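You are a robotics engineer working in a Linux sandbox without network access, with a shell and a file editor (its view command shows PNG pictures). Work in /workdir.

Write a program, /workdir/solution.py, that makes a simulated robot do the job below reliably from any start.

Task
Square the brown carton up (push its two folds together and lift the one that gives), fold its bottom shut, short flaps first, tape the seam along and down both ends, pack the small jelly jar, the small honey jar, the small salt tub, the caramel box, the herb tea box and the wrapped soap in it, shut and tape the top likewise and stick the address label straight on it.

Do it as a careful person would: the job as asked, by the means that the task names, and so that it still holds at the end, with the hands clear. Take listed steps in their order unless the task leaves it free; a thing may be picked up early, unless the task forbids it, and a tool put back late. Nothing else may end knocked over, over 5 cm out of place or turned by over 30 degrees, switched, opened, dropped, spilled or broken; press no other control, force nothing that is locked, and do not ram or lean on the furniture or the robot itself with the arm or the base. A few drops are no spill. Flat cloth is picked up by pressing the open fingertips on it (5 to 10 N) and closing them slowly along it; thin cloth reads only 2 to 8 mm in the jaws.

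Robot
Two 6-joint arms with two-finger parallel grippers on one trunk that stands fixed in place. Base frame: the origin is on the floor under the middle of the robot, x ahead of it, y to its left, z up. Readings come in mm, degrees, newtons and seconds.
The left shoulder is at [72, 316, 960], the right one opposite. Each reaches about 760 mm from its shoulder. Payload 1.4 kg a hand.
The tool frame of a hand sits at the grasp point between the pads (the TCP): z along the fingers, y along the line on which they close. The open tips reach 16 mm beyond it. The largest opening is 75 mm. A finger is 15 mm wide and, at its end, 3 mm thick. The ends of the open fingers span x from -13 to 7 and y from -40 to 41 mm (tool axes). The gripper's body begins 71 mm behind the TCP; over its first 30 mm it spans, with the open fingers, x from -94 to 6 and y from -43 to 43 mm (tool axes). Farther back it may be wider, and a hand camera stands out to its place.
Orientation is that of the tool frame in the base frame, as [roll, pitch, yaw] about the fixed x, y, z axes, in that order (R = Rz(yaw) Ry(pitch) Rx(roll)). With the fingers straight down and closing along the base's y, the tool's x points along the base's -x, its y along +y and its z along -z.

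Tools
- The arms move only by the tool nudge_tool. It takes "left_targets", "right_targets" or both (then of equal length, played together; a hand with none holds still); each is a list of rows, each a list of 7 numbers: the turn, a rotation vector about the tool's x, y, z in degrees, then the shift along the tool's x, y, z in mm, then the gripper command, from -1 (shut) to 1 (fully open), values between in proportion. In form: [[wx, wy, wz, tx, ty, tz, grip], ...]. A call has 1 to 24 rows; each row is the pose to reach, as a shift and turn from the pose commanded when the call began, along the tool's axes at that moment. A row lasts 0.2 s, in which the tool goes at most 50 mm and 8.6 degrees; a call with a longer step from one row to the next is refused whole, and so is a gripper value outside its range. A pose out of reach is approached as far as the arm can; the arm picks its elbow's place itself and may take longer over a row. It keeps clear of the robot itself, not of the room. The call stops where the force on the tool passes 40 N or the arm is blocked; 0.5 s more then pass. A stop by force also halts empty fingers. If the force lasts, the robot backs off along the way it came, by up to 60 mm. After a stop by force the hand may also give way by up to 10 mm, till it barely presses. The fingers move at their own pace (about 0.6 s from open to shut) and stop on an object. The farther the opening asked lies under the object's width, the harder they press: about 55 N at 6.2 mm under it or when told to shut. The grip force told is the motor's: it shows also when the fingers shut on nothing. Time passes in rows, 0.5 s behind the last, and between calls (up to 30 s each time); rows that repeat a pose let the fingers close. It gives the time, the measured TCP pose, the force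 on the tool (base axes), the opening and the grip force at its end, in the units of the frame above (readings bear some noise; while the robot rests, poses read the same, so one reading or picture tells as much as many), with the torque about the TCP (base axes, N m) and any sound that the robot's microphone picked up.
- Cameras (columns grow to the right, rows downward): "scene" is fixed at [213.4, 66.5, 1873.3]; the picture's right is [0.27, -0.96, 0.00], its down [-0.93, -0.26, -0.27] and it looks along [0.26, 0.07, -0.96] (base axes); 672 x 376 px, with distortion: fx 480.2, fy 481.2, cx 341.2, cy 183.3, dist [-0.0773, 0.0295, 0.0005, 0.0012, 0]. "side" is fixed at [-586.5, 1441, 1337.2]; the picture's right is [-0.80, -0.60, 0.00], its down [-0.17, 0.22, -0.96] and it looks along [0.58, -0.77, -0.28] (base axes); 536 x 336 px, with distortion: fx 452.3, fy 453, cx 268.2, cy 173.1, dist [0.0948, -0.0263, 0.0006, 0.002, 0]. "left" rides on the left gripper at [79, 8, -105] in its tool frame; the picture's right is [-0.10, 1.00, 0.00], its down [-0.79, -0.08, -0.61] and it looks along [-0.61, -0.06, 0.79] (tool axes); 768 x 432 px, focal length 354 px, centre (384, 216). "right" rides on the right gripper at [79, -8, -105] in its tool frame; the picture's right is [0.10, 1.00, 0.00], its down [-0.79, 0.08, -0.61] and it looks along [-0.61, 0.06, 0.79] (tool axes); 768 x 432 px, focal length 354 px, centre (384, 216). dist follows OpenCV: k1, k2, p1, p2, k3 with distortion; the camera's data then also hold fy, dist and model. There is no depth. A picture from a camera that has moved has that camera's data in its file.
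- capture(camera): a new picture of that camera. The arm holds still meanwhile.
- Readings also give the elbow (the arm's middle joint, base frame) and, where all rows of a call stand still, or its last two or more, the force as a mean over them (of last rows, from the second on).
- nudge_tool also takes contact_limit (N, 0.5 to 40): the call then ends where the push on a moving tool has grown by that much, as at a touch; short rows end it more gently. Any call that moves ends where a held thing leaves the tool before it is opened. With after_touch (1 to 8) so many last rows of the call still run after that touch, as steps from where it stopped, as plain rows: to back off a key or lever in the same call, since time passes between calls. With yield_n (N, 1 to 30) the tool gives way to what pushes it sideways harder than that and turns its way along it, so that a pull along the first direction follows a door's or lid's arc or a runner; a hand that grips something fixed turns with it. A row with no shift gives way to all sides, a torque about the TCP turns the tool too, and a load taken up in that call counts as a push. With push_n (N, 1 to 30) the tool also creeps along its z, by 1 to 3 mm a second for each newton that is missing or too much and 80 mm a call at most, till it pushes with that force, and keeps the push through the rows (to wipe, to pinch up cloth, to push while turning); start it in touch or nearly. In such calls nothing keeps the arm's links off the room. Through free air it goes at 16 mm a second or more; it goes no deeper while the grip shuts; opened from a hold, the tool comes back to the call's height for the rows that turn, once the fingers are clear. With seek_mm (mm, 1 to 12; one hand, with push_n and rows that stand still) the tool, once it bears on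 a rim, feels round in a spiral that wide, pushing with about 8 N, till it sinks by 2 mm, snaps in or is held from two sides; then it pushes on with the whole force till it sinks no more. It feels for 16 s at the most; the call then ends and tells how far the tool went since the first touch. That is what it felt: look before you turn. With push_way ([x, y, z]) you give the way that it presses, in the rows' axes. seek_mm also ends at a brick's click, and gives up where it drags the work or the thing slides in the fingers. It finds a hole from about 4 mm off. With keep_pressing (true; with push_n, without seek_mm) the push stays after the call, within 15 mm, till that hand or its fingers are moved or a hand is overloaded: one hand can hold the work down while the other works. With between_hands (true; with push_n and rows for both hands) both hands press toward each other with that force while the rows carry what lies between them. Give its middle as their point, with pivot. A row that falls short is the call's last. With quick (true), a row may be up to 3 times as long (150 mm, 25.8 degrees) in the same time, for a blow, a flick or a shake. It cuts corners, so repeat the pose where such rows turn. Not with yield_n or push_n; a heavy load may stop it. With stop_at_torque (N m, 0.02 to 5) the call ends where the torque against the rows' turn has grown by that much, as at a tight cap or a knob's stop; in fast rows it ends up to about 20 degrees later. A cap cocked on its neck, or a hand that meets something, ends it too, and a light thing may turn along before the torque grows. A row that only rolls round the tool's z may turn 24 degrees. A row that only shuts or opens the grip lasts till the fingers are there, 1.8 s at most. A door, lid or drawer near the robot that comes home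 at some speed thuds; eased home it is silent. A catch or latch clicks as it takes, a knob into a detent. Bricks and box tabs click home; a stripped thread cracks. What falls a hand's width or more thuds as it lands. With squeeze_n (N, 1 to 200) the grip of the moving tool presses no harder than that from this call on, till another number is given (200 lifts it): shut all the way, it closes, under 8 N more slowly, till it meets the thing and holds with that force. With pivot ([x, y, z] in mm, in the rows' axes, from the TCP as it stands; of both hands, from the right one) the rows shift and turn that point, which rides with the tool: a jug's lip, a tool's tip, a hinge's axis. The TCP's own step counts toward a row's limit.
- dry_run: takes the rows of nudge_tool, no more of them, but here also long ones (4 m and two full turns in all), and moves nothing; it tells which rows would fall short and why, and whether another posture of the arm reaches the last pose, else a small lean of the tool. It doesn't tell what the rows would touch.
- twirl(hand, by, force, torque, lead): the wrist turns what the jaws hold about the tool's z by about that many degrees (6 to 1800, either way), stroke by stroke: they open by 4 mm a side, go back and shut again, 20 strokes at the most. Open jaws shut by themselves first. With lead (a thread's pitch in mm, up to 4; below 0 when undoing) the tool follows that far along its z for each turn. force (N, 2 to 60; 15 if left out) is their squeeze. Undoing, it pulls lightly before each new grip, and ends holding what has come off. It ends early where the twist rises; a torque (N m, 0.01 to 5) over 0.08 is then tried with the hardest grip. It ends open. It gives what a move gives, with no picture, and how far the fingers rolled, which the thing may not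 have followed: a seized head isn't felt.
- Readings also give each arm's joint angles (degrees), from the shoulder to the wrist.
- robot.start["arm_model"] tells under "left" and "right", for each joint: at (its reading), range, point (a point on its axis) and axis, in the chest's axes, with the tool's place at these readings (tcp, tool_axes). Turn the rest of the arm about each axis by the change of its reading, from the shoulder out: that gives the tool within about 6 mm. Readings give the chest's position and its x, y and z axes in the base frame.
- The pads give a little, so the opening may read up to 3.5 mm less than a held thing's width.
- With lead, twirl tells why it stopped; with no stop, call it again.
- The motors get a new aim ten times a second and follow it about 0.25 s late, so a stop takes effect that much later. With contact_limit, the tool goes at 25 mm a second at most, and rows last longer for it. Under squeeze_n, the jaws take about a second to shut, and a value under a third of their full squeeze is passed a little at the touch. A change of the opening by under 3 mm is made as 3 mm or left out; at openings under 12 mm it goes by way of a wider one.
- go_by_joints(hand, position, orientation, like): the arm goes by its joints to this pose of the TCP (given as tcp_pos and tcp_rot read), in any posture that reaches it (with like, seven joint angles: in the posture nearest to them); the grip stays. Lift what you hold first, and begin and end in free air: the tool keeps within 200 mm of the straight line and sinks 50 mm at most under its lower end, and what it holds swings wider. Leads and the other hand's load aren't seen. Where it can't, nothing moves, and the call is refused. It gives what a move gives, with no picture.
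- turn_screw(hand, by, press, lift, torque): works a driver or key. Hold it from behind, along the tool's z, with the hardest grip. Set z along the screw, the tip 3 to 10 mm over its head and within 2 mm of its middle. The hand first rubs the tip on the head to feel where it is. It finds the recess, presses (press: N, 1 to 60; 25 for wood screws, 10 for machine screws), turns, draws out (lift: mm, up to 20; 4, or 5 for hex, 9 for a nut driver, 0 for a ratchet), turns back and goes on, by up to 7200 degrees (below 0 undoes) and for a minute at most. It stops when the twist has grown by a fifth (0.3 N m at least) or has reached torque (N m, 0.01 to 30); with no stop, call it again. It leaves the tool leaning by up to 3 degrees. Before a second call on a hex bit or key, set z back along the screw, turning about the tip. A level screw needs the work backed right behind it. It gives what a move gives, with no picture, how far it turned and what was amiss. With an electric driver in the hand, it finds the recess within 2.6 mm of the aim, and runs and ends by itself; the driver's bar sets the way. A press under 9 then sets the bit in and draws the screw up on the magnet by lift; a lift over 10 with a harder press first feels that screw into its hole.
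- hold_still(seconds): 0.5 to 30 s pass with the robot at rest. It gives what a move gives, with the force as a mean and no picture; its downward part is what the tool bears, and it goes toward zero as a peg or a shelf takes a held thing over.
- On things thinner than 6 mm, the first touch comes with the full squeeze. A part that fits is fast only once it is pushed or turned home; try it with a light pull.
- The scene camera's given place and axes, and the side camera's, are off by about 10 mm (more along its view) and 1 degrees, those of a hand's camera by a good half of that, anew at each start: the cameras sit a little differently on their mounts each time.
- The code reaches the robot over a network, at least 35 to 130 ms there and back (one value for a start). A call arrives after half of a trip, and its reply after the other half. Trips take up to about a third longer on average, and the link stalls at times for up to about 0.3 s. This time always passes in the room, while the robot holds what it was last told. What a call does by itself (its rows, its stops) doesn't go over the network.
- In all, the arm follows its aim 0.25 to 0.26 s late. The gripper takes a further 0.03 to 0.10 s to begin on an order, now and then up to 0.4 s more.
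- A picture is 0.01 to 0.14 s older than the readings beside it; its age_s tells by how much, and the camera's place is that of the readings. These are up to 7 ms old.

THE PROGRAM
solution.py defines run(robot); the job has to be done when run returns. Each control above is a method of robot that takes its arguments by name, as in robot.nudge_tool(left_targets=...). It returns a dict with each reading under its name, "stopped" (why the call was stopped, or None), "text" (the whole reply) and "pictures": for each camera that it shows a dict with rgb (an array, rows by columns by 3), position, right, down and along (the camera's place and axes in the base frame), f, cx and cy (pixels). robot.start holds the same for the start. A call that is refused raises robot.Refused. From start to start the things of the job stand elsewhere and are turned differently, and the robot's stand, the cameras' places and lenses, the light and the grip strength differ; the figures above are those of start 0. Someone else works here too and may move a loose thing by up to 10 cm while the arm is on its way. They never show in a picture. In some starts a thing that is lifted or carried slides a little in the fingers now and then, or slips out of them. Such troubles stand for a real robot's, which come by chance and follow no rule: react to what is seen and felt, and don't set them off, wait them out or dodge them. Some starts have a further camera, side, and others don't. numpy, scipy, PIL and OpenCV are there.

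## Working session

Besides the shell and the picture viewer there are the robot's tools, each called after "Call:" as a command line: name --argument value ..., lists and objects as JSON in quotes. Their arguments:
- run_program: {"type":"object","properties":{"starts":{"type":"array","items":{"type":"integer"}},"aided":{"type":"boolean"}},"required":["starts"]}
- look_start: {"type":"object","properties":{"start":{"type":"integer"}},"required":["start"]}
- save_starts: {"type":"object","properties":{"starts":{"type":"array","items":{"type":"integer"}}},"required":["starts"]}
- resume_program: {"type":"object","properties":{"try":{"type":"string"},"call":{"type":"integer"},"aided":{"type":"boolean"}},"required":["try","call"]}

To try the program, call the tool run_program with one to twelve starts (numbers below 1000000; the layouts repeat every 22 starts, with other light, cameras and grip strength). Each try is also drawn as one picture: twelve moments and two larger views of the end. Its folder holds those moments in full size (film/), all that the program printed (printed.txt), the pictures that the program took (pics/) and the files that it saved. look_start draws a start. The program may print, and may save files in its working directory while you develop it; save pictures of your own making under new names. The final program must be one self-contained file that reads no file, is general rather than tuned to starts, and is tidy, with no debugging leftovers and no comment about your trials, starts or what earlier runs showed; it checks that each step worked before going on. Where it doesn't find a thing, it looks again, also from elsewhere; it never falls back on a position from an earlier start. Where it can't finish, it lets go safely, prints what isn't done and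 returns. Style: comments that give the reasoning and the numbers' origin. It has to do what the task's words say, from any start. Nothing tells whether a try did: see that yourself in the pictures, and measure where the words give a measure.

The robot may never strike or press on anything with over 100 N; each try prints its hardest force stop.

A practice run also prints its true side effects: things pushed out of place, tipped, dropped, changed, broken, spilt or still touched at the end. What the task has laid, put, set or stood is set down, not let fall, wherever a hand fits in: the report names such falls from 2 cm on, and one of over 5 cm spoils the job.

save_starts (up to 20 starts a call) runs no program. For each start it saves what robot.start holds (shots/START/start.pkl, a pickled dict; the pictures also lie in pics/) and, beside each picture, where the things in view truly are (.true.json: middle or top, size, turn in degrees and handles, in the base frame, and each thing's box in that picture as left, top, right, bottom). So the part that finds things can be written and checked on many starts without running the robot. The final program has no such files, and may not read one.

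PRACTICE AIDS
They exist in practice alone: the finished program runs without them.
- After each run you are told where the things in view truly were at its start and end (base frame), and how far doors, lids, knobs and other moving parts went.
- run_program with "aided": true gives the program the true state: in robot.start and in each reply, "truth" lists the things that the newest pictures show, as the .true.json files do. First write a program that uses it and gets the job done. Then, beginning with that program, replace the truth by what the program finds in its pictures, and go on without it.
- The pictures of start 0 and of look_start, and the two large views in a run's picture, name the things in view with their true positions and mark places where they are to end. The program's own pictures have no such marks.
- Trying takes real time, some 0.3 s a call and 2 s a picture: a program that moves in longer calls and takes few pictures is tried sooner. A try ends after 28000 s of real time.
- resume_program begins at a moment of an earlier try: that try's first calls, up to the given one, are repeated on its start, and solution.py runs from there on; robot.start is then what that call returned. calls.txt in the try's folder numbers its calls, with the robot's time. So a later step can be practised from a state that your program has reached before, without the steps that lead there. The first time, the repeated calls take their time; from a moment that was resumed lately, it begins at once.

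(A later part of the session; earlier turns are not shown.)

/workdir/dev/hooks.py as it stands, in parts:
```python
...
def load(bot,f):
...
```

```bash
cd /workdir; cat dev/fl2.py dev/fl3.py dev/fl4.py; grep -n "def astride" -A12 dev/flaps.py; sed -n '/^class Box/,$p' dev/opt.py; cat runs/047_start17/solution.py
```

```text
from flaps import *
def lean_in(B,k,R,sides=(1,-1)):
    """angle from the vertical of the hand's inner outline"""
    e=B.side(k)[0]; M=np.array([(x,y*w,-66) for x in(-80,2) for y in sides for w in(0,26)],float)
    m=np.einsum('...ij,kj->...ki',R,M); return np.degrees(np.arctan2(-m@e,m[...,2]).max(-1))
def push_pt(B,k,t,ph,al=0,s=20):
    e,H,_=B.side(k); w=B.n if k[0]=='a' else B.a; f=np.maximum(ph,t)[...,None]
    p=B.on(k,t,76,4)+np.asarray(al)[...,None]*w-s*(Z*cosd(f)-e*sind(f)); r=np.where(f>t,.076*cosd(f-t),(76-s)/1000)
    return p,-(e*cosd(f)+Z*sind(f))*TAU[k[0]]/r
def inner(sg,gap): return V(-3,-sg*(max(gap,4)/2+1.5),16)
def twist_way(B,kl,be,sg,u,T1=57,d=45):
    e=B.side(kl)[0]; oe,H,_=B.side('a-'); gap=40*(1-u)
    return H-oe*d+e*(55+15*min(1,1.3*u))-Z*2,astride(B,kl,'a-',8+(T1-8)*u,be,sg),gap
def plan_short(b,B,kl='n-',top=96):
    e=B.side(kl)[0]; al=12*(e@B.n); C=[(be,sg) for be in(20,30,40,50) for sg in(1,-1)]; P=[];Rs=[]; ts=(0,0,50,top)
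    for be,sg in C:
        R0=astride(B,kl,'a-',0,be,sg); ph=lean_in(B,'a-',R0,(-sg,)); p,R1,g=twist_way(B,kl,be,sg,1)
        P.append([push_pt(B,'a-',t,ph,al)[0]+Z*35*(i==0)-R0@inner(sg,75) for i,t in enumerate(ts)]+[p-R1@inner(sg,0)]); Rs.append([R0]*4+[R1])
    SR=score(b,b.R,np.array(P),np.array(Rs),[75]*4+[4],[B.boxes(angs((kl,'a-'),None,(t,0,0,0))) for t in ts+(top,)])
    als=(-20,0,20); C2=np.repeat(ALL,3,0); a2=np.tile(als,len(ALL)); ph=lean_in(B,'a+',C2)
    P2=np.stack([push_pt(B,'a+',t,ph,a2)[0]+Z*35*(i==0)-C2@TIP for i,t in enumerate(ts+(top,))],1)
    m=(vik('left',P2[:,0],C2)[1]>3)&(ph>5)&(ph<65); C2,a2,ph,P2=C2[m],a2[m],ph[m],P2[m]
    SL=score(b,b.L,P2,np.repeat(C2[:,None],5,1),[0]*5,[B.boxes(angs((kl,),t,(None,u,0,0))) for t,u in zip((0,0,0,0,57),ts+(top,))])
    j,i=pair(SL,SR,.15*np.minimum(ph,45)-.1*abs(a2),-.2*np.array(C)[:,0],top=150); print('   short',kl,C[i],describe(C2[j]),a2[j],ph[j].round()); return C[i],al,C2[j],a2[j]
def shorts(b,B,kl='n-',top=96):
    L,R=b.L,b.R; (be,sg),ar,T,al=plan_short(b,B,kl,top); R0=astride(B,kl,'a-',0,be,sg); b.mem['tw']=kl,be,sg,T,al
    A=[(L,'a+',T,al,TIP,-1,lean_in(B,'a+',T)),(R,'a-',R0,ar,inner(sg,75),1,lean_in(B,'a-',R0,(-sg,)))]
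    b.play({a:a.plan([(push_pt(B,k,0,ph,l)[0]+Z*35+B.side(k)[0]*12,T,g,0*X)],pt=pt,joint=True) for a,k,T,l,pt,g,ph in A},tag='')
    b.play({a:a.plan([(push_pt(B,k,0,ph,l)[0]+B.side(k)[0]*12,)],pt=pt,n=2) for a,k,T,l,pt,g,ph in A},tag='')
    for ts in((0,10,20,30),(40,50,60),(72,84,top)):
        b.play({a:a.plan([(push_pt(B,k,t,ph,l)[0],None,None,push_pt(B,k,t,ph,l)[1]*min(1,.5+t/20)) for t in ts],pt=pt,n=1) for a,k,T,l,pt,g,ph in A},tag='')
        print('  ',*[(where(a,B,k,pt),a.felt(pt)) for a,k,T,l,pt,g,ph in A]); st(b)
    b.save('short')
def twist(b,B):
    R=b.R; kl,be,sg,T,al=b.mem['tw']
    for U in((0,0,0),(.17,.33,.5),(.67,.83,1)):
        pl=[]
        for u in U:
            p,R1,gap=twist_way(B,kl,be,sg,u); pl+=R.plan([(p,R1,G(gap),-Z*5)],pt=inner(sg,gap),n=1)
        if U[0]==0: pl=[(q,G(75-35*(i+1)/3),f,w) for i,(q,g,f,w) in enumerate(R.plan([(p,R1,G(40),-Z*5)],pt=inner(sg,40),n=3))]
        b.play({R:pl},tag='twist'); st(b)
    b.save('twisted')
if __name__=='__main__':
    b=fake()
    for C,A in((V(428,0,847),33),(V(430,0,847),15),(V(490,0,847),30),(V(490,-60,847),15),(V(490,0,777),30)):
        print(C,A); B=Box(C,A)
        for kl in('n-','n+'): plan_short(b,B,kl)
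from fl2 import *
def be_of(t,be): return 15+(be-15)*np.clip((t-20)/50,0,1)
def near_way(B,kl,be,sg,t,al):
    R0=astride(B,kl,'a-',0,be_of(t,be),sg); p,f=push_pt(B,'a-',t,lean_in(B,'a-',R0,(-sg,)),al,22); return p,R0,f
def plan_short(b,B,kl='n-',top=94):
    e=B.side(kl)[0]; al=14*(e@B.n); C=[(be,sg) for be in(30,40,50) for sg in(1,-1)]; P=[];Rs=[]; ts=(0,0,50,top)
    for be,sg in C:
        W=[near_way(B,kl,be,sg,t,al) for t in ts]; p,R1,g=twist_way(B,kl,be,sg,1)
        P.append([w[0]+Z*35*(i==0)-w[1]@inner(sg,75) for i,w in enumerate(W)]+[p-R1@inner(sg,0)]); Rs.append([w[1] for w in W]+[R1])
    SR=score(b,b.R,np.array(P),np.array(Rs),[75]*4+[4],[B.boxes(angs((kl,'a-'),None,(top,0,0,0))) for t in ts+(top,)])
    als=(-30,-15,0); C2=np.repeat(ALL,3,0); a2=np.tile(als,len(ALL)); ph=lean_in(B,'a+',C2)
    P2=np.stack([push_pt(B,'a+',t,ph,a2)[0]+Z*35*(i==0)-C2@TIP for i,t in enumerate(ts)]+[B.on('a+',88,32,2)+a2[:,None]*B.n-C2@TIP],1)
    m=(vik('left',P2[:,0],C2)[1]>3)&(ph>25)&(ph<65); C2,a2,ph,P2=C2[m],a2[m],ph[m],P2[m]
    SL=score(b,b.L,P2,np.repeat(C2[:,None],5,1),[0]*5,[B.boxes(angs((kl,),t,(None,u,0,0))) for t,u in zip((0,0,0,0,57),ts+(top,))])
    SL=SL[:3]+((SL[3][0][:,[4]*5],SL[3][1]),)
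    j,i=pair(SL,SR,.15*np.minimum(ph,45)-.1*abs(a2),-.2*np.array(C)[:,0],top=150); print('   short',kl,C[i],describe(C2[j]),a2[j],ph[j].round()); return C[i],al,C2[j],a2[j]
def far_flap(b,B,kl='n-',top=94):
    L,R=b.L,b.R; (be,sg),ar,T,al=plan_short(b,B,kl,top); b.mem['tw']=kl,be,sg,T,al; b.mem['ar']=ar; ph=lean_in(B,'a+',T); hz=V(1,1,0)
    P=lambda t:push_pt(B,'a+',t,ph,al)
    b.move(L,P(0)[0]+Z*35+B.a*8,T,-1,0*X,pt=TIP,joint=True,tag='')
    for ts in((0,10,20,30),(40,50,60),(72,84,top)):
        b.play({L:L.plan([(P(t)[0],None,None,P(t)[1]*min(1,.3+t/15)) for t in ts],pt=TIP,n=1),R:R.plan([(None,None,None,-P(t)[1]*hz*.6) for t in ts],n=1)},tag='')
        print('  ',where(L,B,'a+',TIP),L.felt(TIP)); st(b)
    b.play({L:L.plan([(P(60)[0]+Z*5,None,None,0*X),(hook(B,ph,al)[0]+Z*25,)],pt=TIP,n=2),R:R.plan([(None,None,0,0*X)],n=3)},tag='')
    b.save('far')
def hook(B,ph,al,F=3.0):
    e,H,_=B.side('a+'); return H+3*e+Z*2+al*B.n-20*(Z*cosd(ph)-e*sind(ph)),-(e+Z*np.tan(np.radians(ph)))*F
def near_flap(b,B,top=94):
    L,R=b.L,b.R; kl,be,sg,T,al=b.mem['tw']; ar=b.mem['ar']; pt=inner(sg,75); W=lambda t:near_way(B,kl,be,sg,t,ar); ph=lean_in(B,'a+',T)
    b.move(R,R.aim[0]+V(10,0,40),tool(15)@tool().T@R.aim[1],tag='')
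    b.move(R,W(0)[0]+Z*35-B.a*18,W(0)[1],1,pt=pt,joint=True,tag='')
    p,f=hook(B,ph,al)
    b.play({R:R.plan([(W(0)[0]-B.a*12,)],pt=pt,n=2),L:L.plan([(p,None,None,f*.2)],pt=TIP,n=2)},tag='')
    H=B.side('a-')[1]+ar*B.n
    def go(steps):
        b.play({R:R.plan([(H+B.a*d+Z*h,astride(B,kl,'a-',0,t,sg),None,B.a*fh-Z*fv) for d,h,t,fh,fv,k in steps],pt=pt,n=1),
                L:L.plan([(None,None,None,f*k) for d,h,t,fh,fv,k in steps],pt=TIP,n=1)},tag='')
        print('  ',where(R,B,'a-',pt),R.felt(pt),where(L,B,'a+',TIP),L.felt(TIP)); st(b)
    go([(0,56,15,2,0,.6),(12,55,15,3.5,0,1),(24,53,15,3.5,.5,1),(34,50,15,3.5,1,1),(42,46,15,3.3,1.5,1)])
    go([(48,36,19,3,2.5,.9),(52,24,24,2.5,3.3,.7),(54,12,30,1.7,4,.5),(52,2,35,.8,4.5,.3),(48,-3,be,0,4.5,.2)])
    b.play({L:L.plan([(p+Z*30,None,None,0*X),(B.on('a+',55,58,10,al),),(B.on('a+',92,55,2,al),None,None,-Z*3)],pt=TIP,n=2)},tag='')
    print('  ',where(L,B,'a+',TIP),L.felt(TIP)); st(b)
    b.save('short')
if __name__=='__main__':
    b=fake()
    for C,A in((V(428,0,847),33),(V(430,0,847),15),(V(490,0,847),30),(V(490,-60,847),15),(V(490,0,777),30)):
        print(C,A); B=Box(C,A)
        for kl in('n-',): plan_short(b,B,kl)
from fl3 import *
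def push_cands(h,B,k,ts,als,lo=20,hi=65):
    C=np.repeat(ALL,len(als),0); al=np.tile(als,len(ALL)); ph=lean_in(B,k,C); m=(ph>lo)&(ph<hi)&(C[:,:,2]@B.side(k)[0]>-.1); C,al,ph=C[m],al[m],ph[m]
    P=np.stack([push_pt(B,k,t,ph,al)[0]+Z*35*(i==0)-C@TIP for i,t in enumerate(ts)],1)
    m=vik(h,P[:,0],C)[1]>3
    return C[m],al[m],ph[m],P[m]
def choose(b,a,B,k,ts,als,rest,oc,tag='',lo=20):
    C,al,ph,P=push_cands(a.h,B,k,ts,als,lo); n=len(ts)
    cl,mg,who,_=score(b,a,P,np.repeat(C[:,None],n,1),[0]*n,[B.boxes(angs((k,),None,rest))]*n,oc,cap=30)
    i=(cl+np.minimum(mg,12)-100*(mg<3)+.15*np.minimum(ph,45)-.05*abs(al)).argmax()
    print(f'  {tag} {a.h[0]} {k} {describe(C[i])} al {al[i]} ph {ph[i]:.0f} clear {cl[i]:.0f} {who[i]} marg {mg[i]:.0f}'); return C[i],al[i],ph[i]
def carried(B,a,p0,R0):
    D=a.R@R0.T; y=np.degrees(np.arctan2(D[1,0]-D[0,1],D[0,0]+D[1,1])); C=a.p+rot(Z,y)@(B.C-p0); C[2]=B.C[2]; return Box(C,B.az+y)
def pl_at(a,steps,pt):
    """rows that stand still and push with force f at world point p"""
    q=a.motor(*a.aim)[0]; return [(q,a.grip,(f,a.aim[1].T@(p-a.aim[0])),a.aim) for p,f in steps]
def lift(b,*A,h=90):
    pl={}
    for a in A:
        p,R=a.aim; u=unit((p-BASE[a.h])*V(1,1,0))
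        for t in range(0,50,5):
            R1=rot(np.cross(u,Z),t)@R
            if a.motor(p+Z*h,R1)[1]>4: break
        pl[a]=a.plan([(p+Z*h,R1,None,0*X)],step=30)
    b.play(pl,tag='')
def long_flaps(b,B,top=93):
    L,R=b.L,b.R; kl,be,sg,T,al=b.mem['tw']; hz=V(1,1,0)
    p,R1,_=twist_way(B,kl,be,sg,1); R2=astride(B,kl,'a-',33,be,sg)
    lift(b,L); b.move(R,p,R2,pt=inner(sg,0),tag=''); st(b); B0=B=box(b); ref=R.pose()
    T,al,ph=choose(b,L,B,'n+',(0,0,50,top),(20,40,60,80),(90,90,0,33),other(b,L),lo=35)
    def go(steps):
        e,H,_=B.side('n+'); W=[(H+al*B.a-e*d+Z*h,-e*fh-Z*fv) for d,h,fh,fv in steps]
        b.play({L:L.plan([(p,None,None,f) for p,f in W],pt=TIP,n=1),R:pl_at(R,[(p*hz+Z*H[2],-f*hz*.85) for p,f in W],None)},tag='')
        B1=carried(B0,R,*ref); print('  ',where(L,B1,'n+',TIP),L.felt(TIP),B1.C,round(B1.az)); st(b); return B1
    b.move(L,push_pt(B,'n+',0,ph,al)[0]+Z*35+B.n*8,T,-1,0*X,pt=TIP,joint=True,tag='')
    B=go([(-18,60,0,0),(-10,59,3,1.5),(2,58,5.5,3),(14,56,6,3.5),(26,52,6,4)])
    B=go([(36,46,6,4.5),(44,38,5.5,5.5),(50,28,4.5,6.5)])
    B=go([(55,16,3,7.5),(57,5,1.5,9),(57,0,0,14)])
    b.play({R:R.plan([(None,None,G(25),0*X)],n=3)},tag=''); st(b); b.save('left')
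    b.move(R,R.aim[0]-R.aim[1][:,2]*90,tag=''); st(b)
    T,al,ph=choose(b,R,B,'n-',(28,28,60,top),(-70,-50,-30),(90,90,92,28),other(b,R)); P=lambda t:push_pt(B,'n-',t,ph,al)
    b.move(R,P(28)[0]+Z*35-B.n*8,T,-1,0*X,pt=TIP,joint=True,tag='')
    for ts in((28,40,50,60),(72,84,top)):
        b.play({R:R.plan([(P(t)[0],None,None,P(t)[1]*min(1,(t-20)/30)) for t in ts],pt=TIP,n=1)},tag='')
        print('  ',where(R,B,'n-',TIP),R.felt(TIP)); st(b)
    b.save('long')
    lift(b,L,R); st(b); b.save('longup')
24:def astride(B,kl,end,th,be,sg):
25-    e=B.side(kl)[0]; i=-B.side(end)[0]
26-    return frame((e*sind(th)-Z*cosd(th))*cosd(be)+i*sind(be),y=sg*(e*cosd(th)+Z*sind(th)))
27-def plan_twist(b,a,o,B,kl,end,T1=55,d=40):
28-    far='a+' if end=='a-' else 'a-'; e=B.side(kl)[0]; oe,H,_=B.side(end)
29-    C=[(be,sg) for be in range(-20,60,10) for sg in(1,-1)]; P=[];Rs=[]
30-    for be,sg in C:
31-        R0=astride(B,kl,end,10,be,sg); R1=astride(B,kl,end,T1,be,sg); p0=H-oe*d+e*55; p1=H-oe*d+e*70
32-        P.append([p0+Z*85-R0@V(-3,-sg*21,16),p0-R0@V(-3,-sg*21,16),p1-R1@V(-3,-sg*4,16)]); Rs.append([R0,R0,R1])
33-    bx=[B.boxes(angs((kl,),None,(92,92,0,0)))]*3
34-    S=score(b,a,np.array(P),np.array(Rs),[40,40,4],bx)
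35-    als=(0,-20,-40); C2=np.repeat(ALL,3,0); al=np.tile(als,len(ALL))
36-    P2=(B.on(far,92,50,2)+al[:,None]*e-C2@TIP)
class Box:
    """standing carton: C = middle of the walls, a = long axis; flaps up"""
    def __init__(s,C,az): s.C=np.asarray(C,float); s.az=az; s.a=V(cosd(az),sind(az),0); s.n=np.cross(Z,s.a)
    def side(s,k):  # 'a+','a-','n+','n-' -> outward, hinge middle, half length
        e=(s.a if k[0]=='a' else s.n)*(1 if k[1]=='+' else -1)
        return (e,s.C+110*e+47*Z,71) if k[0]=='a' else (e,s.C+75*e+50.5*Z,106)
    def on(s,k,t,r=60,o=3,along=0):
        e,H,_=s.side(k); return H+r*(Z*cosd(t)-e*sind(t))+o*(e*cosd(t)+Z*sind(t))+along*(s.n if k[0]=='a' else s.a)
    def flap(s,k,t):
        e,H,w=s.side(k); u=Z*cosd(t)-e*sind(t); return (H+38*u,V(38,w,2),np.c_[u,np.cross(Z,e),np.cross(u,np.cross(Z,e))])
    def wall(s,k):
        e,H,w=s.side(k); return (V(H[0],H[1],(H[2]+720)/2),V((H[2]-720)/2,w+4,2),np.c_[Z,np.cross(Z,e),-e])
    def boxes(s,ang):
        return [s.flap(k,t) for k,t in zip(('a+','a-','n+','n-'),ang) if t is not None]+[s.wall(k) for k in ('a+','a-','n+','n-')]
if __name__=='__main__':
    import time
    R=ALL[::37]; p=V(400,-100,850)+0*R[:,0]
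    q,m,_=vik('right',p,R); print(max(abs(ik('right',p[i],R[i])[0]-q[i]).max() for i in range(len(R))))
    i=20; print(abs(spheres('right',q[i],0)[0]-body('right',p,R,0)[0][i]).max())
def score(b,a,P,R,gaps,boxes,other=None,cap=20):
    """P[N,K,3] TCP, R[N,K,3,3] -> clear, margin, who, spheres"""
    N,K=P.shape[:2]; clear=np.full(N,float(cap)); marg=np.full(N,99.); who=np.full(N,'',object); S=[]
    for i in range(K):
        c,r,q,m=body(a.h,P[:,i],R[:,i],gaps[i]); q=q-a.off; S.append(c)
        marg=np.minimum(marg,np.minimum(m,np.minimum(q-QLO,QHI-q).min(-1)))
        D={k:boxdist(c,v)-r for k,v in b.obst.items()}; D['table']=np.where(SOFT,99,c[...,2]-r-720)
        for j,v in enumerate(boxes[i]): D[j]=np.where(SOFT,99,boxdist(c,v)-r)
        if other: D['arm']=(np.linalg.norm(c[:,:,None]-other[0],axis=-1)-other[1]).min(-1)-r
        for k,d in D.items():
            w=d.min(-1)<clear; clear[w]=d.min(-1)[w]; who[w]=[f'{i}/{k}/{NAMES[j]}' for j in d.argmin(-1)[w]]
    return clear,marg,who,(np.stack(S,1),r)
def pair(sl,sr,bl=0,br=0,top=25):
    """best pair of candidates for both arms"""
    v=[s[0]+np.minimum(s[1],12)-100*(s[1]<3)+x for s,x in((sl,bl),(sr,br))]; I,J=[np.argsort(-x)[:top] for x in v]; o=[]
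    for i in I:
        d=(np.linalg.norm(sl[3][0][i][None,:,:,None]-sr[3][0][J][:,:,None],axis=-1)-sl[3][1][:,None]-sr[3][1]).min((1,2,3))
        o+=[(v[0][i]+v[1][j]+2*min(x,25),i,j,x) for j,x in zip(J,d)]
    _,i,j,d=max(o); print(f'  pair arms {d:.0f}',[(round(s[0][k]),round(s[1][k]),s[2][k]) for s,k in((sl,i),(sr,j))]); return i,j
import sys; sys.path.insert(0,'/workdir/dev')
from tp import *
def run(robot):
    b=start(robot,'046_start17','left'); L,R=b.L,b.R
    B=Box(V(425,8,846),34); top=93
    b.move(R,R.aim[0]-R.aim[1][:,2]*70,tag='')
    T,al,ph=choose(b,R,B,'n-',(28,28,60,top),(-70,-50,-30),(90,90,92,28),other(b,R)); P=lambda t:push_pt(B,'n-',t,ph,al)
    goto(b,R,P(28)[0]+Z*35-B.n*8,T,-1,B.boxes((90,90,92,28)),pt=TIP)
    for ts in((28,40,50,60),(72,84,top)):
        b.play({R:R.plan([(P(t)[0],None,None,P(t)[1]*min(1,(t-20)/30)) for t in ts],pt=TIP,n=1)},tag='')
        print('  ',where(R,B,'n-',TIP),R.felt(TIP)); st(b)
    lift(b,L,R); st(b); B=box(b); b.save('longup')
    from lib import look_near
    y=rot(Z,-35)@B.n; w=np.cross(y,Z); T=frame(-Z*cosd(40)+w*sind(40),y=y); p=V(B.C[0],B.C[1],top_of(B))-B.a*70
    goto(b,R,*look_near('right',V(450,-330,1000),V(620,-300,740),5),1,B.boxes((90,90,51,51))); b.snap('right'); print(truth(b,'red tape gun'))
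    goto(b,L,p+Z*70,T,1,B.boxes((90,90,51,51)),pt=TIP)
    for S in(((40,75,2),(28,72,7),(18,65,10)),((10,55,13),(3,48,16),(0,42,19))):
        b.play({L:L.plan([(p+Z*h,None,G(g),-Z*f) for h,g,f in S],pt=TIP,n=2)}); st(b)
    b.save('hold'); b.snap('left')
```

```bash
cd /workdir; cat > /tmp/t4.py <<'E'
import json,glob,numpy as np
for s in range(22):
    T={}
    for f in glob.glob(f'/workdir/shots/{s}/**/*.true.json',recursive=True):
        d=json.load(open(f)); d=d if isinstance(d,list) else d.get('things',d)
        for t in d: T[t['name']]=t
    it=[t['centre'][0] for k,t in T.items() if any(w in k for w in('jar','tub','box','soap')) and 'centre' in t]
    u=T.get('brown carton'); y=np.radians(u['yaw']); cx=u['centre'][0]+75*np.cos(y)
    print(s,'items',round(min(it)),len(it),'sheet',round(cx-185*abs(np.cos(y))-127*abs(np.sin(y))),'c',round(cx),end=' | ')
E
python3 /tmp/t4.py; grep -n "open_tube\|TRUE" runs/058_start1/log.txt | cut -c1-170 | head -24
```

```text
0 items 331 6 sheet 358 c 485 | 1 items 377 6 sheet 369 c 526 | 2 items 398 6 sheet 355 c 523 | 3 items 301 6 sheet 217 c 380 | 4 items 310 6 sheet 256 c 445 | 5 items 320 6 sheet 219 c 399 | 6 items 363 6 sheet 281 c 417 | 7 items 486 6 sheet 366 c 528 | 8 items 352 6 sheet 266 c 466 | 9 items 364 6 sheet 310 c 521 | 70:#84 t129 go<open_tube | l [514 126 774] e[3 0 4] f[-0.4  0.1  0.4] g0
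71:#85 t132 go<open_tube | r [ 442 -283  769] e[ 2 -1 -1] f[ 0.2 -0.2 -0.6] g33
73:#89 t134 open_tube<stages | l [507 117 727] e[-1 -1  2] f[ 0.1 -1.1 -1.1] g0 | r [ 439 -276  722] e[-1  0  0] f[ 0.1  0.1 -3.1] g0
74:#90 t136 open_tube<stages | l [502 104 724] e[-4 -2 -1] f[-0.3 -3.3 -2.5] g0 | r [ 439 -262  721] e[-3  2 -1] f[ 0.7  2.5 -2.1] g0
75:#91 t137 open_tube<stages | l [502 105 723] e[-4 -1 -2] f[ -1.9 -12.4  -3.1] g0 | r [ 438 -264  721] e[-3  0 -1] f[ 2.5 12.5 -2.1] g0
76:#92 t138 open_tube<stages | r [ 438 -263  742] e[-3  1 -3] f[ 2.2 12.   3.6] g0
77:#93 t139 open_tube<stages | l [502 106 722] e[-4 -1 -3] f[ -2.9 -17.4  -2.9] g0 | r [ 439 -264  745] e[-3  0  0] f[ 3.2 17.3  2.4] g0
78:      TRUE  c [489, -5, 729] yaw -100.0 tilt 4; cin [446, 8, 806] yaw -100.0 tilt None; lb=0 rb=-0 lt=0 rt=-0 bw=178 lw=2 rw=2
79:#95 t140 open_tube<stages | l [502 106 722] e[-4  0 -3] f[ -3.8 -21.3  -2.7] g0 | r [ 439 -263  746] e[-2  1  1] f[ 4.2 21.2  1.3] g0
80:      TRUE  c [489, -5, 722] yaw -100.0 tilt 0; cin [445, 3, 798] yaw -100.0 tilt None; lb=-0 rb=-0 lt=-0 rt=-0 bw=168 lw=12 rw=12
81:#97 t142 open_tube<stages | l [502 106 721] e[-4  0 -4] f[ -4.4 -24.1  -2.4] g0 | r [ 439 -264  749] e[-2  0  4] f[ 4.9 24.3  0.3] g0
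82:      TRUE  c [489, -5, 722] yaw -100.0 tilt 0; cin [445, 3, 798] yaw -100.0 tilt None; lb=-0 rb=-0 lt=-0 rt=-0 bw=167 lw=13 rw=13
83:#99 t143 open_tube<stages | l [502 107 721] e[-4  0 -4] f[ -5.3 -26.9  -2.2] g0 | r [ 440 -264  751] e[-2  0  6] f[ 5.6 27.5 -1.1] g0
84:      TRUE  c [490, -5, 722] yaw -100.0 tilt 0; cin [446, 3, 798] yaw -100.0 tilt None; lb=-0 rb=-0 lt=-0 rt=-0 bw=166 lw=14 rw=14
86:#101 t144 open_tube<stages | l [500  99 724] e[0 0 0] f[0. 0. 0.] g0 | r [ 439 -256  756] e[0 0 0] f[0. 0. 0.] g0
87:      TRUE  c [487, -10, 722] yaw -100.0 tilt 0; cin [443, -3, 799] yaw -100.0 tilt None; lb=0 rb=-0 lt=0 rt=-0 bw=178 lw=2 rw=2
88:#103 t146 push<open_tube | l [464  25 751] e[-33 -71  25] f[-0.4  0.6 -2.1] g0 | r [ 472 -165  767] e[28 90 18] f[-0.7 -1.2 -3.8] g0
89:#104 t147 push<open_tube | l [466  28 748] e[-32 -68  22] f[-0.8  2.7 -2.5] g0 | r [ 468 -170  783] e[23 79 12] f[-0.5 -1.4 -6.1] g0
90:#105 t148 push<open_tube | l [472  37 745] e[-26 -60  19] f[-0.7  2.7 -2.8] g0 | r [ 465 -171  800] e[18 67  6] f[-0.7 -2.  -3.7] g0
91:#106 t150 push<open_tube | l [478  53 737] e[-21 -44  12] f[-0.3  2.1 -2.8] g0 | r [ 466 -167  824] e[16 51  4] f[-0.7 -2.5 -2.3] g0
92:#107 t151 push<open_tube | l [482  63 733] e[-16 -35   8] f[-0.2  2.4 -2.3] g0 | r [ 468 -150  847] e[13 39  3] f[-0.8 -2.3 -0.1] g0
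93:#108 t153 push<open_tube | l [488  72 732] e[-11 -26   7] f[-0.3  2.  -3.1] g0 | r [ 472 -124  866] e[11 29  8] f[-0.2 -2.  -2.6] g0
94:#109 t154 push<open_tube | l [489  76 730] e[-10 -22   5] f[ 0.1  2.2 -2.7] g0 | r [476 -92 872] e[ 9 23  9] f[-0.1 -1.9 -1.1] g0
95:#110 t156 push<open_tube | l [492  81 730] e[ -7 -17   5] f[-0.2  2.  -1.6] g0 | r [481 -73 872] e[ 9 17 11] f[-0.5 -1.7 -0.1] g0Traceback (most recent call last):
  File "/tmp/t4.py", line 8, in <module>
    u=T.get('brown carton'); y=np.radians(u['yaw']); cx=u['centre'][0]+75*np.cos(y)
                                          ~^^^^^^^
TypeError: 'NoneType' object is not subscriptable
```

```bash
cd /workdir
cat dev/tp.py | head -40; for r in 051 054; do echo "--- $r"; tail -n +3 runs/${r}_start17/solution.py; done
```

```text
from path import *
def gun_spheres():
    o=[(u,0,0,15) for u in(-50,-25,0,25,50)]+[(133+30*cosd(t),25+30*sind(t),0,28) for t in range(0,360,60)]+[(235,-33,w,14) for w in(-16,16)]+[(195,-15,0,26),(90,-20,-24,18),(140,-28,-24,14)]
    o=np.array(o,float); return np.c_[(o[:,:3]-GRIP)@toolR(GAM),o[:,3]]
def top_of(B): return B.C[2]+52.5
def gun_at(B,s,h,al):
    """roller centre s along the seam, h over the top"""
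    return V(B.C[0],B.C[1],top_of(B)+h)+B.a*s,gunR(-B.a,al)@toolR(GAM)
def gun_q(B,s,h,al):
    p,R=gun_at(B,s,h,al); return ik('right',p-R@RPT,R)
def hold_cands(B,als=(-85,-65)):
    o=[]
    for al in als:
        for ps in(-45,-25,0,25,45):
            y=rot(Z,ps)@B.n; w=np.cross(y,Z)
            o+=[(al,ps,t,s,frame(-Z*cosd(t)+w*sind(t),y=s*y)) for t in(0,15,30,45) for s in(1,-1)]
    return o
if 0:
    b=fake(); b.R.held=gun_spheres()
    for C,Az in((V(425,8,846),34),(V(450,0,846),20),(V(480,0,846),20),(V(480,-50,846),10),(V(450,0,775),25)):
        B=Box(C,Az); print(C,Az)
        for s,h in((126,-50),(120,10),(40,12),(-40,12),(-120,10),(-126,-50)):
            out=[]
            for al in range(0,121,15):
                q,m=gun_q(B,s,h,al); c,r=qbody(b.R,q,24); cl=(boxdist(c,b.obst['mount'])-r).min()
                out.append(f'{al}:{m:4.0f}/{cl:<4.0f}' if m>0 and cl>0 else ' '*(len(str(al))+10))
            print(f'{s:5d} {h:4d}',*out)
        H=hold_cands(B); res=[]
        for al,ps,t,s,R in H:
            q,m=ik('left',V(C[0],C[1],top_of(B))+B.a*al-R@TIP,R)
            if m<5: continue
            c,r=qbody(b.L,q,45); ds=[]
            for w in((126,-50,100),(120,10,95),(70,12,90),(30,12,90)):
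                c2,r2=qbody(b.R,gun_q(B,*w)[0],24); ds.append((np.linalg.norm(c[:,None]-c2,axis=-1)-r[:,None]-r2).min())
            res.append((min(ds[:3]).round(),ds[3].round(),al,ps,t,s,round(m),(boxdist(c,b.obst['mount'])-r).min().round()))
        print([tuple(map(int,x)) for x in sorted(res)[::-1][:6]])
def take_gun(b,hp,yaw):
    a=b.R; G_=rot(Z,yaw); R=G_@toolR(GAM); p=hp+G_@GRIP; b.obst.pop('gun',None)
    goto(b,a,p+Z*90,R,1); b.play({a:a.plan([(p+Z*30,)])+a.plan([(p,)],step=12)},tag='')
    b.move(a,g=-1,n=4); a.load=(4.3,toolR(GAM).T@(V(105,10,0)-GRIP)); a.held=gun_spheres(); b.move(a,p+Z*130,step=25)
--- 051
def run(robot):
    b=start(robot,'049_start17','free'); L,R=b.L,b.R
    B=Box(V(425,6,846),33); o=-B.n*20
    def go(s,h,al,f,step=12,tag=None):
        p,T=gun_at(B,s,h,al); b.move(R,p+o,T,f=f,pt=RPT,step=step,tag=tag)
    def see(): b.snap('left'); tr(b,'gun','inside')
    go(75,25,48,0*X); see()
    go(40,18,48,0*X); see()
    go(10,12,48,-Z*1); see()
    go(-20,12,48,-Z*2.5); see()
    go(-50,12,48,-Z*4); see()
    go(-80,12,48,-Z*6); see()
    go(-105,12,46,-Z*8); see()
    p=V(425,6,898)+B.a*60+B.n*15
    T=best(b,L,[p+Z*30,p],[B.boxes((90,90,90,90))]*2,prefer=-Z,wp=.5)
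    goto(b,L,p+Z*30,T,-1,B.boxes((90,90,90,90)),pt=TIP); b.move(L,p,f=-Z*10,pt=TIP,n=3,tag=''); b.move(L,f=-Z*25,pt=TIP,n=2); b.save('back')
    go(-120,10,45,-Z*6+B.a*2,6); go(-128,0,42,-Z*3+B.a*4,6); st(b)
    go(-128,-25,40,B.a*5,6); st(b)
    go(-128,-55,40,B.a*5,6); st(b); b.snap('side'); b.save('wall')
    for al in(50,60,70): go(-128,-55,al,B.a*5); st(b)
    goto(b,L,*look_near('left',V(215,110,985),V(333,-55,870),18),-1,B.boxes((90,90,90,90))); see()
--- 054
def run(robot):
    b=start(robot,'053_start17','wall'); L,R=b.L,b.R
    B=Box(V(425,6,846),33); o=-B.n*12
    def go(s,h,al,f,step=12,tag=None):
        p,T=gun_at(B,s,h,al); b.move(R,p+o,T,f=f,pt=RPT,step=step,tag=''); print('   ',s,h,al,'roller',((R.p+R.R@RPT-B.C)@np.c_[B.a,B.n,Z]-Z*52).round(),R.felt(RPT)@np.c_[B.a,B.n,Z])
    go(-130,-60,54,B.a*4); go(-150,-50,45,0*X); go(-145,0,42,0*X,25); go(-110,35,35,0*X,25); go(-40,35,20,0*X,25); go(-10,30,11,0*X,25)
    go(-10,12,11,-Z*3); go(-10,12,11,-Z*5); go(-20,12,11,-Z*7); go(-45,12,13,-Z*9); go(-45,40,30,0*X)
    p,T=gun_at(B,100,60,45); 
    b.move(L,L.aim[0]+Z*40,f=0*X,tag=''); park(b,L)
    b.move(R,p,T,pt=RPT); 
    goto(b,L,*look_near('left',V(215,50,960),V(333,-55,860),18),-1,B.boxes((90,90,90,90))); b.snap('left'); st(b)
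```

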